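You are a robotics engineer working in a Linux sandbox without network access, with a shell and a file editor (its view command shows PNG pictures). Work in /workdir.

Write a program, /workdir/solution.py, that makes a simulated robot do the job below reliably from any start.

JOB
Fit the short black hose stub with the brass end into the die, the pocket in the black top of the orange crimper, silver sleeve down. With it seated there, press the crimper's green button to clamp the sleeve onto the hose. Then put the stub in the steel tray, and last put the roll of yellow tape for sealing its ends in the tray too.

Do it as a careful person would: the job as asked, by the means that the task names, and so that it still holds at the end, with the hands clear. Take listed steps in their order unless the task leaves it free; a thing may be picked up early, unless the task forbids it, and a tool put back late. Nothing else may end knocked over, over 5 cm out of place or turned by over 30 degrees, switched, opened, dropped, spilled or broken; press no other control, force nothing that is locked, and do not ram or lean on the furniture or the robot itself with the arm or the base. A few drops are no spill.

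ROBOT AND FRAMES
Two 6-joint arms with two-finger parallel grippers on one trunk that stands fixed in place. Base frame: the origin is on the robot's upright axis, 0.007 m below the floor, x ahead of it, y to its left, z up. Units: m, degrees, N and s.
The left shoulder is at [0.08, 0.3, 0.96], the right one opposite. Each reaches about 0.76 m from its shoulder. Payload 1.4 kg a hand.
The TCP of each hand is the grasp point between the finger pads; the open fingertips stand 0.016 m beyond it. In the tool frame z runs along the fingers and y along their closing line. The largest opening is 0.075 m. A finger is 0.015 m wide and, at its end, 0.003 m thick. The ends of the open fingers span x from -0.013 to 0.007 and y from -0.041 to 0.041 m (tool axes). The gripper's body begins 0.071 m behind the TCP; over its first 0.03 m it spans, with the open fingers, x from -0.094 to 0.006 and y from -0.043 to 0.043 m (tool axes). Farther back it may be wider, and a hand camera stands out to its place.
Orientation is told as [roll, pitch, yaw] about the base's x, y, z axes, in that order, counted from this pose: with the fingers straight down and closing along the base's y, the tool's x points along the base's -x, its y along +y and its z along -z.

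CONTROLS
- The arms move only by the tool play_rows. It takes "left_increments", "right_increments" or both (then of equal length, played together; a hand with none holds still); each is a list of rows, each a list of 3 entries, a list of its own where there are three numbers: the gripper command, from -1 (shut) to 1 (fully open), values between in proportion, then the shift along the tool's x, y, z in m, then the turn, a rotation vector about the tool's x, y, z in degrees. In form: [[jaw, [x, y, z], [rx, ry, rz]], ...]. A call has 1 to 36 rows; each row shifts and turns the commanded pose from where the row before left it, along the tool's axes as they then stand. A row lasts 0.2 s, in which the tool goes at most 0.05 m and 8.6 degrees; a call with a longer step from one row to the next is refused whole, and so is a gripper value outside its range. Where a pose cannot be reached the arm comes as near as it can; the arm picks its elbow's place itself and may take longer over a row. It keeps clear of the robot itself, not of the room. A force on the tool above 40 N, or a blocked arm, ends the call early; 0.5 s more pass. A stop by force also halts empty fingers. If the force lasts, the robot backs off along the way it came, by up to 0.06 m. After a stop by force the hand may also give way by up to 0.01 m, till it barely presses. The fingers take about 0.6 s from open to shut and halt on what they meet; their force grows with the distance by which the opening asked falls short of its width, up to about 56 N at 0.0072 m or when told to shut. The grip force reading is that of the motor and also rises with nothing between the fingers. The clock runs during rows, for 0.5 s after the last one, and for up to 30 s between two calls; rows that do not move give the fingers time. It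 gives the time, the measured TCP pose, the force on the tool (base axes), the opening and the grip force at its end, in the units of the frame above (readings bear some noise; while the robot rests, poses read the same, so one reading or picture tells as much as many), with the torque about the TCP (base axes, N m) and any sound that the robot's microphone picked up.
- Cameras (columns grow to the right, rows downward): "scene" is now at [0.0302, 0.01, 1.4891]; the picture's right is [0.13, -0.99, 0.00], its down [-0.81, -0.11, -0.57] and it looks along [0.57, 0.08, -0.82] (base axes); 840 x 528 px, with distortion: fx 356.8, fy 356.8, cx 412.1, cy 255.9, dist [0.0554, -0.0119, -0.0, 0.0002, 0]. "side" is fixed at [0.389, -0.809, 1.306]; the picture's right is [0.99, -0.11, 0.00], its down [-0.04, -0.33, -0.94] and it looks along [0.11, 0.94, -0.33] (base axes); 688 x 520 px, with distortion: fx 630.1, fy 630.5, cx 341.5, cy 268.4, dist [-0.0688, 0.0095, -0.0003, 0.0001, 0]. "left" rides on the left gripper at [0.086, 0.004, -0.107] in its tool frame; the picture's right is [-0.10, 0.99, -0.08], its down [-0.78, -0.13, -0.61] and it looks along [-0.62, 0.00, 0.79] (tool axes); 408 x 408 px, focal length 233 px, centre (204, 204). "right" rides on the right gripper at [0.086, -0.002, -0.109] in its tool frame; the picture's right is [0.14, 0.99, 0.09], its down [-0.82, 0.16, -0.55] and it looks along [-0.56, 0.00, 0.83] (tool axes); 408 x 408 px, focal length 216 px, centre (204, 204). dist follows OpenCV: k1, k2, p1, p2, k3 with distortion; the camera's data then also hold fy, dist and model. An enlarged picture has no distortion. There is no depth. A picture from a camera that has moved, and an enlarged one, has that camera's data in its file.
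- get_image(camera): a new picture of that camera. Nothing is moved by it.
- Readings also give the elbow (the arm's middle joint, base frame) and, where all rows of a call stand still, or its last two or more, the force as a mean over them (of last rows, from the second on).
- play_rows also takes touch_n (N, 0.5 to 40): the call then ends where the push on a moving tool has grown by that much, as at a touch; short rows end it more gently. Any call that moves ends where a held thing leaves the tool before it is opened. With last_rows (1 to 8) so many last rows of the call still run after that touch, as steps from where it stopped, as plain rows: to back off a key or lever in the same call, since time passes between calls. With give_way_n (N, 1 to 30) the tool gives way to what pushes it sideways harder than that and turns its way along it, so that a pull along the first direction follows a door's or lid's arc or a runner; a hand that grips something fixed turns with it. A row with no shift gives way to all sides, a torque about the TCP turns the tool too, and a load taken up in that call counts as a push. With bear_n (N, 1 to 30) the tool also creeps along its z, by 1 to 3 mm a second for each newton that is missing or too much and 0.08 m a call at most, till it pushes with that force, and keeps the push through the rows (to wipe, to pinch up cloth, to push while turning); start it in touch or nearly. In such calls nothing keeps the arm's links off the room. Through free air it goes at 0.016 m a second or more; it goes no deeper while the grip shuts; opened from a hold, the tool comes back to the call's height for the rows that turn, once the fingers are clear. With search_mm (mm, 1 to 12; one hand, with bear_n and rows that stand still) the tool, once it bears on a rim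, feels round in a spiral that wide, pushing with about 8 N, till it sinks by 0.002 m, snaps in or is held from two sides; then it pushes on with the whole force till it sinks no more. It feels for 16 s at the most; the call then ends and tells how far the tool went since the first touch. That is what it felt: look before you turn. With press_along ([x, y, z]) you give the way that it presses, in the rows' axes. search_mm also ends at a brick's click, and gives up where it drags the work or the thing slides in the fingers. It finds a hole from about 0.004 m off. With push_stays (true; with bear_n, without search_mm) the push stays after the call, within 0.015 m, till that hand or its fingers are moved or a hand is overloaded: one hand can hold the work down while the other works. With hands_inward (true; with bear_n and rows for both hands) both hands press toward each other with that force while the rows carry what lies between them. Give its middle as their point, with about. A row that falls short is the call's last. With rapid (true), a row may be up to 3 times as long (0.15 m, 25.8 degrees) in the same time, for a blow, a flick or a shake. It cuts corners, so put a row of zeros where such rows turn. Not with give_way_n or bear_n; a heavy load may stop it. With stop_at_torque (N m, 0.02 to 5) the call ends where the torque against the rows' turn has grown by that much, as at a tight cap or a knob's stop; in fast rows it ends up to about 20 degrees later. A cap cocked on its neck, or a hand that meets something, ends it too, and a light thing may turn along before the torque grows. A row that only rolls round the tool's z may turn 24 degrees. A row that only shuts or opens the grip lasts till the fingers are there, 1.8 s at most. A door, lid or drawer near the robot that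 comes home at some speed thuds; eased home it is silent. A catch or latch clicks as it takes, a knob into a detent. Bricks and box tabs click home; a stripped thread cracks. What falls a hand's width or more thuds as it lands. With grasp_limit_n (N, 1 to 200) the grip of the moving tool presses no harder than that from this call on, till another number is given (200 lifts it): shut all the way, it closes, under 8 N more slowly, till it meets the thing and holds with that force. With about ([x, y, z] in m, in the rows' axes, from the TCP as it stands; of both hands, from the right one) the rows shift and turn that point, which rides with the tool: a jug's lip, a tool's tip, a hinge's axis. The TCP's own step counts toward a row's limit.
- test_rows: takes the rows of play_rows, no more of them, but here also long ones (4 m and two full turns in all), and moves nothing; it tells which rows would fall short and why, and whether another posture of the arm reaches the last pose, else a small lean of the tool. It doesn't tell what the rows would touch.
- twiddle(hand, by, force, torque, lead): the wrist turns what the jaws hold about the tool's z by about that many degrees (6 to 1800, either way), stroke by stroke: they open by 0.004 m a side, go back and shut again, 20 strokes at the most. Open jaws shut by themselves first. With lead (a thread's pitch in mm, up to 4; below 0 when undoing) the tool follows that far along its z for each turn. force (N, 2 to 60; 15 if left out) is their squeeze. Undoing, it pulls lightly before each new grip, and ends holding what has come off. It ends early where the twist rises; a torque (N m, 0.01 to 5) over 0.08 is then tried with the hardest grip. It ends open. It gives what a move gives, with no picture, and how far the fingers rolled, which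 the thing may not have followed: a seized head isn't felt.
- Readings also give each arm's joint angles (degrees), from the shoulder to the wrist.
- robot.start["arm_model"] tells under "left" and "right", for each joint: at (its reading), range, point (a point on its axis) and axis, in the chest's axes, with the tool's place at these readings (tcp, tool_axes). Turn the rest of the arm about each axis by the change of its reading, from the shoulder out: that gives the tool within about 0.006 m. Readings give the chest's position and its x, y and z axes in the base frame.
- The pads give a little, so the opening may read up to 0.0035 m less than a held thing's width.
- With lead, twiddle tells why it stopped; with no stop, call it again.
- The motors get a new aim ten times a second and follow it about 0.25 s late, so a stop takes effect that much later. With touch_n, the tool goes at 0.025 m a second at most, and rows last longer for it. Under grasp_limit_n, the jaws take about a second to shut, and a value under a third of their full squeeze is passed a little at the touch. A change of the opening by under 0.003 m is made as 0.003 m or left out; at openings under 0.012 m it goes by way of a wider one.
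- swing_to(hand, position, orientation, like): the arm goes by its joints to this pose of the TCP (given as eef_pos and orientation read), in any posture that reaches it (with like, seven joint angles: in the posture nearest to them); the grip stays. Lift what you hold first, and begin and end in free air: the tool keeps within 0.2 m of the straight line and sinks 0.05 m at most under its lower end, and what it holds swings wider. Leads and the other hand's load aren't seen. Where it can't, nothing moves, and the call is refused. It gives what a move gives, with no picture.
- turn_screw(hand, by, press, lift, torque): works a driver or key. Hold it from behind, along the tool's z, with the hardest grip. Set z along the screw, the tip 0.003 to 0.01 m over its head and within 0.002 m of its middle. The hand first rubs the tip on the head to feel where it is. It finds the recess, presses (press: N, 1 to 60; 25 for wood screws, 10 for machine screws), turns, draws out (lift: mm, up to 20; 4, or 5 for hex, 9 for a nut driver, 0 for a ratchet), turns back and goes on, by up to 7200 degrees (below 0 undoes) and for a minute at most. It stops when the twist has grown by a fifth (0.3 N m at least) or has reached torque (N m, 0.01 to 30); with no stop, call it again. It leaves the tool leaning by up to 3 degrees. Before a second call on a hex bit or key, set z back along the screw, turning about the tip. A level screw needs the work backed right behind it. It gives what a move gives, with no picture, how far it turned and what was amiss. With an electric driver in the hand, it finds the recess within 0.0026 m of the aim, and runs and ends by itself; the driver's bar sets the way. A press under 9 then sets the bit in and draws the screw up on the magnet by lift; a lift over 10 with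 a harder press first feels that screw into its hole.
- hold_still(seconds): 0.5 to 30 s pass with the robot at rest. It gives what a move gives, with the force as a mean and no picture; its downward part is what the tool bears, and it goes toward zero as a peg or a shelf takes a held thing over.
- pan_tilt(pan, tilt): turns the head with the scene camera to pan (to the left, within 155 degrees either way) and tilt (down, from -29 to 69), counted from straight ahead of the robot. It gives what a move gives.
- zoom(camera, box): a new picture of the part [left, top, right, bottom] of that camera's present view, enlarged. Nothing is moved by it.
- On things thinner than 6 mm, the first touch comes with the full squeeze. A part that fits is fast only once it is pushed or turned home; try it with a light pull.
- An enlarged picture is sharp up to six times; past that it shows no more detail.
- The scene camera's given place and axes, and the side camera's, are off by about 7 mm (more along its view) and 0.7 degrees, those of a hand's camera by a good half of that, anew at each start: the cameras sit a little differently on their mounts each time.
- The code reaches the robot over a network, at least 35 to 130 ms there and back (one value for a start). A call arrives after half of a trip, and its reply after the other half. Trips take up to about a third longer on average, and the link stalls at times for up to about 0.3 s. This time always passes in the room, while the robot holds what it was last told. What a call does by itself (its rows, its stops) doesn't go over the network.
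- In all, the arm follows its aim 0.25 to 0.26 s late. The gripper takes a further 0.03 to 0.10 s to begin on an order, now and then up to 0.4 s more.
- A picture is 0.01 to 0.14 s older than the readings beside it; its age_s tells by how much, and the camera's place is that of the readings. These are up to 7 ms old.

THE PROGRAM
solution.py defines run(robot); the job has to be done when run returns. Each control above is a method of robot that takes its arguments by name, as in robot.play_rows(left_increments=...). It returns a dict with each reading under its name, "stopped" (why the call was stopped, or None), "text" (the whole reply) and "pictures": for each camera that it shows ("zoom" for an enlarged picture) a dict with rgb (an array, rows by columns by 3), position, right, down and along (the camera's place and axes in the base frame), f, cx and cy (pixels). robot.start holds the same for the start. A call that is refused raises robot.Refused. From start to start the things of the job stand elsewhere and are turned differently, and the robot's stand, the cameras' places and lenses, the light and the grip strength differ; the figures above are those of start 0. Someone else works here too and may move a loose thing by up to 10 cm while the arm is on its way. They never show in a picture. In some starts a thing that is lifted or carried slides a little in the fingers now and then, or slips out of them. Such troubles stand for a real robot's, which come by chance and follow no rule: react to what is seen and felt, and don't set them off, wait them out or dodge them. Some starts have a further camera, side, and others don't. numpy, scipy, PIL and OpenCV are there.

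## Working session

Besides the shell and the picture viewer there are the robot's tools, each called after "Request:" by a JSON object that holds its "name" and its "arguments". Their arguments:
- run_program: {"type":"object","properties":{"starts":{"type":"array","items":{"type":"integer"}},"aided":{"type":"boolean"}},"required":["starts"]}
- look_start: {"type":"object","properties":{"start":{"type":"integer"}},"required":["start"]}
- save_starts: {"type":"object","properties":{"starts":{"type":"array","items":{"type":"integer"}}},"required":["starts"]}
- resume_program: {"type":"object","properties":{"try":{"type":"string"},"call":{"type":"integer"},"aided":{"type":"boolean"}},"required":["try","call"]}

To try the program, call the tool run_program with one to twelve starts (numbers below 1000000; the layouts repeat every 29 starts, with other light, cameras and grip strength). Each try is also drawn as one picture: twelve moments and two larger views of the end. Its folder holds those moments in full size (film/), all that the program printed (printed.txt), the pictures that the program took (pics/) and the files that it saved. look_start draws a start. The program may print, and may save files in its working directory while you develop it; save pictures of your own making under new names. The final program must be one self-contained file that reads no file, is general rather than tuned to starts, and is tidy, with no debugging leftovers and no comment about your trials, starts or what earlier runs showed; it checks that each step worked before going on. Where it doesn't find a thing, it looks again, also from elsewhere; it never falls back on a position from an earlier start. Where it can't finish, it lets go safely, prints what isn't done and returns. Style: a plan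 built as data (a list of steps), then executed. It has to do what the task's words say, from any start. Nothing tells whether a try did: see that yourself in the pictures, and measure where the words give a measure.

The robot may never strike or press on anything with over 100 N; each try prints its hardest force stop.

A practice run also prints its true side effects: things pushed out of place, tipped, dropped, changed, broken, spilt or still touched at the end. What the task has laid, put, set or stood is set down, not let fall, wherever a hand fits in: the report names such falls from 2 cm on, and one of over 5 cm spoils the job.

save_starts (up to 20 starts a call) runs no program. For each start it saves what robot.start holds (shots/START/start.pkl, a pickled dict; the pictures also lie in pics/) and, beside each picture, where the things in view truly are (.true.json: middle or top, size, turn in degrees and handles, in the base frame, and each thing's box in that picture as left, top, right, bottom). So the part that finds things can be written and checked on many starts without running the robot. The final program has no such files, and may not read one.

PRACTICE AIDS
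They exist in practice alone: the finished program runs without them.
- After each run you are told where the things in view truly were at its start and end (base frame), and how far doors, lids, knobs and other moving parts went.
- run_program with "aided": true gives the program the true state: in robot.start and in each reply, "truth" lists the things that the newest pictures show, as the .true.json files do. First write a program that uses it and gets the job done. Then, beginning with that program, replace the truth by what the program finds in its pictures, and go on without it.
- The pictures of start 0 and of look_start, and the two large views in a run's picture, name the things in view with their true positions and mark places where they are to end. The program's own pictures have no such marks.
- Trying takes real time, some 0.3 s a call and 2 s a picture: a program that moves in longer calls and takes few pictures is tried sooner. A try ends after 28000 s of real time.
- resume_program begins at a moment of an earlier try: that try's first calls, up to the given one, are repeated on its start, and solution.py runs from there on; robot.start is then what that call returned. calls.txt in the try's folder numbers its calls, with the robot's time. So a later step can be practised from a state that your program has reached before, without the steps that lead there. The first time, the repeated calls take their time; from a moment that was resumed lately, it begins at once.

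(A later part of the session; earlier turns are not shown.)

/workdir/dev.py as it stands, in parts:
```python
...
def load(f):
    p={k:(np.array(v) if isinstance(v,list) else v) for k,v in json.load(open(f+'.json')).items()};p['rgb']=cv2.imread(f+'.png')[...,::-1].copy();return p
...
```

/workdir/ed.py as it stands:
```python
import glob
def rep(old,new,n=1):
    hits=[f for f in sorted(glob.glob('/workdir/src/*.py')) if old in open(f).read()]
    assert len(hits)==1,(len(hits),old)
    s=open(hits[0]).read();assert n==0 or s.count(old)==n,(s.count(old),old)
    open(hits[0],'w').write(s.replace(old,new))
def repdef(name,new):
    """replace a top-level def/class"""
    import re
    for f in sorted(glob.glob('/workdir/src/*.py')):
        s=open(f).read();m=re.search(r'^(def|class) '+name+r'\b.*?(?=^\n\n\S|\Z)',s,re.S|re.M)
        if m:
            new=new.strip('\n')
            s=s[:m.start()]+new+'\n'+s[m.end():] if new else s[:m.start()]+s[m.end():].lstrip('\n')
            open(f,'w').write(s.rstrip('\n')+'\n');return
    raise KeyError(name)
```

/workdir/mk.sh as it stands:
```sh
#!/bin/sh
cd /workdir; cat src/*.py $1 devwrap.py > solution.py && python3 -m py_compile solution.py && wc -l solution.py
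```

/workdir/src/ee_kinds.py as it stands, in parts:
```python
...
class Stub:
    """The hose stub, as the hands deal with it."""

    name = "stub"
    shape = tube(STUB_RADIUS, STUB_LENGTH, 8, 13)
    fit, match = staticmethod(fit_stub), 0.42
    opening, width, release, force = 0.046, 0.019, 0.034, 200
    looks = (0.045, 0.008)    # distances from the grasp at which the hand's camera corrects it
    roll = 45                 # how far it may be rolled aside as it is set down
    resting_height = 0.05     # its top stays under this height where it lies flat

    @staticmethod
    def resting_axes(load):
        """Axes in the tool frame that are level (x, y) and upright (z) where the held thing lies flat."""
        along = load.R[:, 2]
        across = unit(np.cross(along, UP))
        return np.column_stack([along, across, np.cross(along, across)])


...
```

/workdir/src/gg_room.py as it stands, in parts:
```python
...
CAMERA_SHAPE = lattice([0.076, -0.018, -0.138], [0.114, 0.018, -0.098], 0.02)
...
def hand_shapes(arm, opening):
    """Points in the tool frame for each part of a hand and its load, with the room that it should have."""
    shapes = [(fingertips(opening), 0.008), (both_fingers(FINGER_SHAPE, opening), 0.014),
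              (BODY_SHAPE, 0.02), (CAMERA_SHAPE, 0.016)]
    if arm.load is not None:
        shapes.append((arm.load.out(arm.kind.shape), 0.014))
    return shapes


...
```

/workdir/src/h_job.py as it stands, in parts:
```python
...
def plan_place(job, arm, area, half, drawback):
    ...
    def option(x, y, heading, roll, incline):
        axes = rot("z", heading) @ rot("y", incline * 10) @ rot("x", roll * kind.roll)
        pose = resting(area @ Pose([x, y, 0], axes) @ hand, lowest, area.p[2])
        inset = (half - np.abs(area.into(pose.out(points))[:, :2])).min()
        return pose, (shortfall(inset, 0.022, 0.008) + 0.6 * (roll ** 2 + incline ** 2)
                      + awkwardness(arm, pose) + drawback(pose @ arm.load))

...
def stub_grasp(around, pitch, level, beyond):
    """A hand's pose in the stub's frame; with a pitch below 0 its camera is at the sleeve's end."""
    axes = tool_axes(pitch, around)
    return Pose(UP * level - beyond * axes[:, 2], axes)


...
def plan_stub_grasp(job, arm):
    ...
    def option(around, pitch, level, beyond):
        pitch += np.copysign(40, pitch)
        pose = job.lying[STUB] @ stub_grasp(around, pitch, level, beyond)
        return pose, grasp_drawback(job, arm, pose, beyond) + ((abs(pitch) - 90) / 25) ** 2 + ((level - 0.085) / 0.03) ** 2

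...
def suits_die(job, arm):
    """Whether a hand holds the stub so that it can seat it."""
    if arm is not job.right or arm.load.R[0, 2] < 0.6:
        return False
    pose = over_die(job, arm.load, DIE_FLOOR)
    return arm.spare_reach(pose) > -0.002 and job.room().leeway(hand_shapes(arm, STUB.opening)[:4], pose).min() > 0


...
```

```bash
cd /workdir && python3 - <<'EOF'
from ed import *
rep("arm.load.R[0, 2] < 0.6","arm.load.R[0, 2] > -0.6")
rep("with a pitch below 0 its camera is at the sleeve's end","with a pitch below 0 its camera is at the brass end")
rep("(CAMERA_SHAPE, 0.016)","(CAMERA_SHAPE, 0.024)")
rep("((level - 0.085) / 0.03)","((level - 0.09) / 0.04)")
rep("resting_height = 0.05 ","resting_height = 0.052")
rep("incline * 10","incline * 7")
EOF
./mk.sh
```

```text
1936 solution.py
```

Request:
{"name": "run_program", "arguments": {"starts": [2], "aided": true}}

```text
start 2: the program ran to its end; ended at 281 s after 211 calls; force stops 0; side effects: none; picture: runs/017_start2/film.png
truly, at the start (base frame, m): hydraulic hose stub middle [0.58, -0.174, 0.959], turned -86.0 degrees; crimp button middle [0.736, -0.315, 0.914], slid to -0.0 (shut 0.0, open 0.004); parts tray middle [0.579, 0.058, 0.895], turned -151.0 degrees; electrical tape roll middle [0.54, 0.239, 0.887], turned 54.0 degrees; wheel spacer middle [0.751, 0.287, 0.886], turned 134.0 degrees; crimper jaw middle [0.828, -0.239, 0.957], slid to 0.0 (shut 0.0, open 0.018); drill chuck middle [0.686, 0.485, 1.169], turned to 0.0 degrees (shut 0.0, open 360.0)
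truly, at the end (base frame, m): hydraulic hose stub middle [0.527, 0.036, 0.893], turned 70.0 degrees; crimp button middle [0.736, -0.315, 0.914], slid to -0.0 (shut 0.0, open 0.004); parts tray middle [0.579, 0.058, 0.895], turned -151.0 degrees; electrical tape roll middle [0.582, 0.092, 0.891], turned 33.0 degrees; drill press switch middle [0.624, 0.478, 1.348], turned to -0.0 degrees (shut 0.0, open 90.0); drill chuck middle [0.686, 0.485, 1.169], turned to 0.0 degrees (shut 0.0, open 360.0)
truly, parts that move: crimp button slides from 0 (shut) to 4 (open) mm: -0 at the start, -0 to 4 on the way, -0 at the end; crimper jaw slides from 0 (shut) to 18 (open) mm: 0 at the start, 0 to 14.2 on the way, 0.7 at the end; drill chuck turns from 0 (shut) to 360 (open) degrees: 0 at the start, 0 to 0 on the way, 0 at the end; drill press switch turns from 0 (shut) to 90 (open) degrees: -0 at the start, -0 to -0 on the way, -0 at the end; drill quill slides from 0 (shut) to 85 (open) mm: -0 at the start, -0 to -0 on the way, -0 at the end; drill feed lever turns from 0 (shut) to 85 (open) degrees: -0 at the start, -0 to -0 on the way, -0 at the end
Could not lay the stub in the tray: the tray is not to be made out.
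Could not lay the stub in the tray: the tray is not to be made out.
Could not lay the stub in the tray: the tray is not to be made out.
Could not lay the stub in the tray: the tray is not to be made out.
Could not pick up the tape: the roll is no longer where it was.
calls 211 time 280.5
```

```bash
cd /workdir && tail -n +12 runs/017_start2/dev.txt | cut -c1-170
```

```text
   [25] find_drill_press 0.0s (array([-195.7,  591.1,    0. ]), array([198.1, 823.4, 150. ]))
   [25] find_tray 0.7s score 0.6399999856948853 at [570.7  59.  868.6] err [ -4.  -0. -17.] yaw 30/-151.0
   [26] find_tape 0.0s score 0.6000000238418579 at [535.  242.3 868.6] err [ 0.1  2.3 -9. ] yaw 0/54.0
   [27] fit_tape 0.1s score [0.8] at [534.4 241.3 868.2] err [-0.6  1.4 -9.4] yaw -0/54.0
   [28] stub_likenesses 1.1s 4
   [29] fit_stub 0.1s score [0.67] foot [-247.7   60.3   12.5] lean 0.4 (true 0) err [-8.4  3.   6.5]
   [31] find_stub 0.2s score [0.67, 0.65] foot [-243.3   58.6    6.3] lean 1.5 (true 0) err [-2.4  0.9  0.3]
Done: find the tray, the tape and the stub.
   [32] choose_pose 2.1s right pitch 81 q [ 14.   13.1 125.8 -44.6  -1.    4.7] reach 120 leeway [0.6 3.6 3.7] cost 0.5
   [36] fit_stub 0.1s score [0.71] foot [-241.5   56.7    6.8] lean 1.1 (true 0) err [-1.  -0.7  0.8]
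   [42] fit_stub 0.1s score [0.72] foot [-240.6   57.     6.8] lean 0.7 (true 0) err [-0.8 -0.5  0.8]
   [46] grip 0.017 lag [-0.9  0.2 -0.1]
   [49] fit_stub 0.1s score [0.72] foot [-242.2   58.1   76.3] lean 1.7 (true 1) err [-1.9 -0.2  3.3]
   [49] fit_stub 0.1s score [0.72] foot [-242.7   58.2   76.5] lean 2.1 (true 1) err [-2.  -0.2  3.4]
   [49] slid 1.4 mid [28.2  0.2  6.1] axis [-99.1   0.2 -13.7] open 0.017
Done: pick up the stub.
   [51] align_to_crimper 0.0s 0.95
   [52] fit_stub 0.1s score [0.71] foot [-242.1   57.9   76.3] lean 1.9 (true 1) err [-1.5 -0.2  3.3]
   [52] fit_stub 0.1s score [0.71] foot [-242.2   57.9   76.3] lean 2.0 (true 1) err [-1.6 -0.2  3.2]
   [52] slid 0.6 mid [28.4  0.3  6.3] axis [-99.1   0.5 -13.2] open 0.017
   [54] fit_stub 0.1s score [0.69] foot [ -4.9   0.5 144.4] lean 8.1 (true 8) err [ 9.5 -2.8 11.6]
   [54] fit_stub 0.1s score [0.69] foot [ -0.7   0.4 145.7] lean 9.7 (true 8) err [11.6 -2.6 12.6]
   [54] slid 1.7 mid [28.1  0.5  5.9] axis [-99.3   0.8 -11.5] open 0.017
   [57] fit_stub 0.3s score [0.45, 0.6] foot [-12.8   3.7 112.7] lean 8.1 (true 5) err [-2.2  2.2 -1. ]
   [64] fit_stub 0.3s score [0.45, 0.61] foot [ -2.8  -1.1 121.4] lean 10.1 (true 9) err [-1.4  1.6 -0.8]
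   [71] fit_stub 0.3s score [0.47, 0.59] foot [ -4.   -3.2 121.3] lean 9.8 (true 8) err [-2.4  1.6 -0.8]
   [78] fit_stub 0.2s score [0.47, 0.61] foot [-0.1 -0.7 95. ] lean 8.9 (true 7) err [-2.7  2.7  0. ]
   [81] fit_stub 0.2s score [0.44, 0.57] foot [-3.   1.9 78.6] lean 6.4 (true 6) err [-1.3  1.5 -0.9]
   [84] fit_stub 0.2s score [0.41, 0.55] foot [-0.3  2.2 60.3] lean 5.9 (true 5) err [-2.1  1.7 -0.1]
   [84] let_go lag [-0.4  0.8  5.3] F [-5.0, -0.9, -0.6] true height 134.9999999999999 tilt 5
     moved [5. 2. 0.]
Done: seat the stub in the die.
   [87] choose_pose 0.3s right pitch 72 q [ -1.1  44.8  91.6 -32.4  11.9 -71.2] reach 116 leeway [0.9 0.9 1. ] cost 0.2
   [88] grip 0.0 lag [ 0.   1.2 -6.4]
Done: bring the hand to the button.
   [93] fit_stub 0.2s score [0.66, 0.69] foot [-0.8  2.6 58.9] lean 0.7 (true 0) err [-0.2 -0.8 -1.1]
Done: see that the stub is seated.
   ~~ call 95 heard: click
   [97] jaw_travel 0.0s 14.0 true 0.0142 tip [ 3.4 -0.5  1.4] F [-17.0, -0.7, 4.7]
   [99] jaw_travel 0.0s 14.0 true 0.0142 tip [ 3.4 -0.5  1.3] F [-16.4, -0.2, 4.8]
Done: press the green button.
   [102] fit_stub 0.2s score [0.65, 0.68] foot [ 0.2  5.9 59.1] lean 0.2 (true 0) err [ 0.8 -0.2 -0.9]
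Done: see that the stub stayed seated.
   [102] choose_pose 1.4s None cost inf
   [102] choose_pose 0.8s right pitch 90 q [  7.   64.4  42.  -21.3   1.5   3.6] reach 16 leeway [0.4 1.1 2.1] cost 0.9
   [107] fit_stub 0.1s score [0.58] foot [ 3.3  6.8 65.4] lean 1.1 (true 0) err [4.5 0.  5.4]
   [110] fit_stub 0.1s score [0.58] foot [12.7  5.2 75.1] lean 0.9 (true 0) err [12.6 -0.4 15.1]
   [114] grip 0.0166 lag [ 0.6 -0.   1.1]
   [118] fit_stub 0.1s score [0.7] foot [ 22.6   4.5 143.2] lean 10.3 (true 7) err [13.6  0.3 17. ]
   [118] fit_stub 0.1s score [0.7] foot [ 27.4   4.5 145.8] lean 12.0 (true 7) err [16.2  0.7 19.2]
   [118] slid 11.3 mid [7.5 0.7 8.6] axis [-99.8   1.3  -5.6] open 0.0166
Done: take the clamped stub.
   [118] choose_pose 1.8s right pitch 45 q [  31.6   48.6   67.    21.3   27.7 -112.1] reach 9 leeway [0.8 0.8 1. ] cost 2.0
   [125] fit_stub 0.1s score [0.61] foot [-118.9  273.9   55.5] lean 82.0 (true 83) err [5.2 0.1 5.9]
   [125] fit_stub 0.1s score [0.61] foot [-118.7  274.6   54.6] lean 81.6 (true 83) err [5.2 0.4 5.6]
   [125] slid 13.7 mid [ 9.4  1.  13.7] axis [-98.6   1.4 -16.7] open 0.0163
   [125] choose_pose 2.0s right pitch 15 q [  40.9   51.9   50.    59.2   -0.4 -112.6] reach 7 leeway [0.8 0.8 1. ] cost 1.3
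   [130] fit_stub 0.1s score [0.73] foot [-189.9  237.6   60.7] lean 87.3 (true 89) err [14.1 -1.   9.2]
   [130] fit_stub 0.1s score [0.73] foot [-189.8  237.9   59.1] lean 86.7 (true 89) err [14.2 -0.8  8.4]
   [130] slid 5.9 mid [ 9.   1.3 16.1] axis [-97.7   1.  -21.1] open 0.0163
   [131] find_tray 0.2s score 0.4300000071525574 at [567.8  64.3 868.6] err [ -6.8   5.3 -17. ] yaw 28/-151.0
   [131] choose_pose 1.9s right pitch 17 q [  42.4   50.2   53.4   56.    -2.6 -112.3] reach 8 leeway [0.9 0.9 0.9] cost 0.7
   [135] fit_stub 0.1s score [0.72] foot [-194.   244.1   64. ] lean 88.9 (true 92) err [10.1 -1.6  7.4]
   [135] fit_stub 0.1s score [0.72] foot [-193.9  244.2   63.8] lean 88.8 (true 92) err [10.1 -1.6  7.3]
   [135] slid 1.4 mid [ 8.8  1.3 16.4] axis [-97.4   0.9 -22.5] open 0.0163
   [136] find_tray 0.2s score 0.36000001430511475 at [533.8 138.5 868.6] err [-40.9  79.4 -17. ] yaw 126/-151.0
Could not lay the stub in the tray: the tray is not to be made out.
Done: take the clamped stub.
   [136] choose_pose 1.9s right pitch 18 q [  42.6   49.7   54.9   54.1   -3.4 -112. ] reach 9 leeway [0.9 0.9 0.9] cost 0.7
   [139] fit_stub 0.1s score [0.73] foot [-192.8  245.    58.3] lean 87.6 (true 93) err [7.4 0.  5.5]
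   [139] fit_stub 0.1s score [0.73] foot [-192.8  245.1   57.8] lean 87.3 (true 93) err [7.4 0.1 5.3]
   [139] slid 5.2 mid [ 8.2  1.2 18.7] axis [-96.6  -0.5 -26. ] open 0.0163
   [140] find_tray 0.2s score 0.36000001430511475 at [570.6  63.6 868.6] err [ -4.1   4.5 -17. ] yaw 30/-151.0
Could not lay the stub in the tray: the tray is not to be made out.
Done: take the clamped stub.
   [140] choose_pose 1.8s right pitch 18 q [  43.5   51.3   51.8   56.8   -6.5 -111.8] reach 10 leeway [0.9 0.9 1. ] cost 0.8
   [143] fit_stub 0.1s score [0.74] foot [-193.2  243.4   62.6] lean 89.8 (true 94) err [10.2 -1.4  5.9]
   [143] fit_stub 0.1s score [0.74] foot [-193.2  243.4   62.6] lean 89.8 (true 94) err [10.1 -1.4  5.8]
   [143] slid 0.9 mid [ 7.5  1.  18.9] axis [-96.6  -0.4 -25.9] open 0.0163
   [144] find_tray 0.2s score 0.3799999952316284 at [609.6  31.5 868.6] err [ 34.9 -27.6 -17. ] yaw 122/-151.0
Could not lay the stub in the tray: the tray is not to be made out.
Done: take the clamped stub.
   [144] choose_pose 1.8s right pitch 18 q [  43.1   49.6   54.8   54.3   -5.4 -112.1] reach 9 leeway [0.9 0.9 1. ] cost 0.8
   [147] fit_stub 0.1s score [0.73] foot [-192.1  244.9   64.9] lean 90.2 (true 94) err [ 8.9 -1.4  5.7]
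   [147] fit_stub 0.1s score [0.73] foot [-193.1  247.6   51.4] lean 85.3 (true 94) err [ 7.5  0.3 -1.5]
   [147] slid 1.6 mid [ 7.7  0.9 18.3] axis [-96.9   0.  -24.8] open 0.0163
   [148] find_tray 0.1s score 0.36000001430511475 at [614.9  23.  868.6] err [ 40.2 -36.1 -17. ] yaw 122/-151.0
Could not lay the stub in the tray: the tray is not to be made out.
Done: take the clamped stub.
   [148] choose_pose 1.7s right pitch 19 q [  42.3   47.5   58.2   51.5   -2.8 -112. ] reach 9 leeway [0.9 0.9 1. ] cost 0.8
   [151] fit_stub 0.1s score [0.74] foot [-193.7  241.9   63.1] lean 87.8 (true 93) err [ 5.8 -1.2  3.9]
   [151] fit_stub 0.1s score [0.74] foot [-193.6  242.4   61.4] lean 87.1 (true 93) err [ 5.8 -1.   3.2]
   [151] slid 1.8 mid [ 7.6  1.6 19.1] axis [-96.7  -0.3 -25.6] open 0.0163
   [152] find_tray 0.1s score 0.4300000071525574 at [569.7  60.8 868.6] err [ -5.    1.7 -17. ] yaw 28/-151.0
   [153] fit_stub 0.1s score [0.36] foot [-192.3  248.1   62.9] lean 87.9 (true 93) err [6.3 4.6 3.7]
   [159] fit_stub 0.1s score [0.69] foot [-193.5  243.    18.9] lean 88.0 (true 93) err [ 3.9 -1.1  2.6]
   [159] fit_stub 0.1s score [0.69] foot [-193.5  243.3   18.4] lean 87.8 (true 93) err [ 3.9 -0.9  2.4]
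   [159] slid 0.8 mid [ 8.1  1.4 18.7] axis [-96.6  -0.3 -25.7] open 0.0163
   [159] let_go lag [-0.9 -0.6  9.6] F [4.7, 5.7, 4.5] true height 19.000000000000018 tilt 93
     moved [-4. -8. -4.]
Done: lay the stub in the tray.
   [164] find_tray 0.7s score 0.6299999952316284 at [570.7  59.  868.6] err [ -4.  -0. -17.] yaw 30/-151.0
   [165] stub_likenesses 1.2s 3
   [165] fit_stub 0.1s score [0.62] foot [-200.6  237.9   15.1] lean 90.2 (true 91) err [ 1.4  1.3 -0.1]
Done: see that the stub is in the tray.
   [166] find_tray 0.7s score 0.6200000047683716 at [570.7  59.  868.6] err [ -4.  -0. -17.] yaw 30/-151.0
   [167] find_tape 0.0s score 0.6000000238418579 at [535.  242.3 868.6] err [ 0.1  2.4 -9. ] yaw 0/54.0
   [168] fit_tape 0.1s score [0.8] at [534.  241.2 868.6] err [-0.9  1.3 -9. ] yaw -0/54.0
   [168] choose_pose 3.4s left pitch 27 q [-6.5 31.5 84.5 36.7  0.  -4.2] reach 95 leeway [2.1 2.3 3.7] cost 0.1
   [168] choose_pose 3.8s None cost inf
   [172] fit_tape 0.1s score [0.1] at [526.1 235.8 862.2] err [ 17.   44.  -15.4] yaw -0/55.0
Could not pick up the tape: the roll is no longer where it was.
   [175] find_tray 0.9s score 0.6200000047683716 at [570.7  59.  868.6] err [ -4.  -0. -17.] yaw 30/-151.0
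   [176] find_tape 0.1s score 0.6100000143051147 at [509.7 194.7 868.7] err [ 0.6  2.9 -9. ] yaw 0/55.0
   [177] fit_tape 0.1s score [0.8] at [509.  193.8 868.4] err [-0.2  2.  -9.2] yaw -0/55.0
   [177] choose_pose 3.7s left pitch 27 q [-12.9  27.5  90.7  34.1   0.2  -3.8] reach 112 leeway [1.9 2.1 2.3] cost 0.1
   [177] choose_pose 3.4s right pitch 46 q [48.6 63.5 36.  30.4 -3.2 10.2] reach 10 leeway [0.2 0.7 1. ] cost 3.7
   [181] fit_tape 0.1s score [0.9] at [511.3 189.8 868.4] err [ 2.2 -2.  -9.2] yaw -0/55.0
   [184] fit_tape 0.1s score [0.8] at [512.  189.  868.3] err [ 2.8 -2.8 -9.3] yaw -0/55.0
   [189] grip 0.0607 lag [-1.5  1.5  1.1]
   [192] fit_tape 0.1s score [0.7] at [512.  189.  936.9] err [ 1.8 -2.8 -7.8] yaw 0/56.0
   [192] fit_tape 0.0s score [0.7] at [511.8 189.1 937. ] err [ 1.7 -2.7 -7.6] yaw 0/56.0
   [192] slid 1.6 mid [ 0.5  0.1 10.9] axis [-47.8   0.2 -87.8] open 0.0607
Done: pick up the tape.
   [192] choose_pose 1.5s left pitch 29 q [-21.   50.9  51.4  48.9  -5.3   9.1] reach 27 leeway [1.  1.  1.3] cost 0.0
   [197] fit_tape 0.1s score [0.6] at [576.3  88.3 921.7] err [-0.2 -3.8 -7.9] yaw -22/34.0
   [197] fit_tape 0.0s score [0.6] at [576.5  88.3 921.7] err [-0.1 -3.8 -7.9] yaw -22/34.0
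   [197] slid 0.6 mid [ 0.8  0.  11. ] axis [-48.1  -0.8 -87.7] open 0.0607
   [198] find_tray 0.2s score 0.5899999737739563 at [568.9  58.  868.6] err [ -5.8  -1.  -17. ] yaw 30/-151.0
   [199] fit_tape 0.1s score [0.4] at [578.3  93.9 918.5] err [  1.7   1.8 -11.1] yaw -22/34.0
   [204] fit_tape 0.1s score [0.4] at [583.8  85.8 874.6] err [ 5.2 -6.3 -9. ] yaw -22/33.0
   [204] fit_tape 0.0s score [0.4] at [585.6  84.7 873.9] err [ 7.1 -7.4 -9.7] yaw -22/33.0
   [204] slid 6.3 mid [-3.4 -0.5 15.3] axis [-46.6  -0.5 -88.5] open 0.0607
   [204] let_go lag [ 2.9 -0.1  8.3] F [6.9, -2.1, 2.4] true height 15.000000000000014 tilt 3
     moved [-1.  1. -2.]
Done: lay the tape in the tray.
   [209] find_tray 0.7s score 0.6100000143051147 at [570.7  59.  868.6] err [ -4.  -0. -17.] yaw 30/-151.0
   [210] find_tape 0.0s score 0.5400000214576721 at [581.9  95.1 868.7] err [  4.4   2.  -12.9] yaw 0/33.0
   [211] fit_tape 0.1s score [0.6] at [580.7  94.5 868.7] err [  3.2   1.4 -13. ] yaw -0/33.0
Done: see that the tape is in the tray.
Done: clear the hands.
calls 211 time 280.5
```

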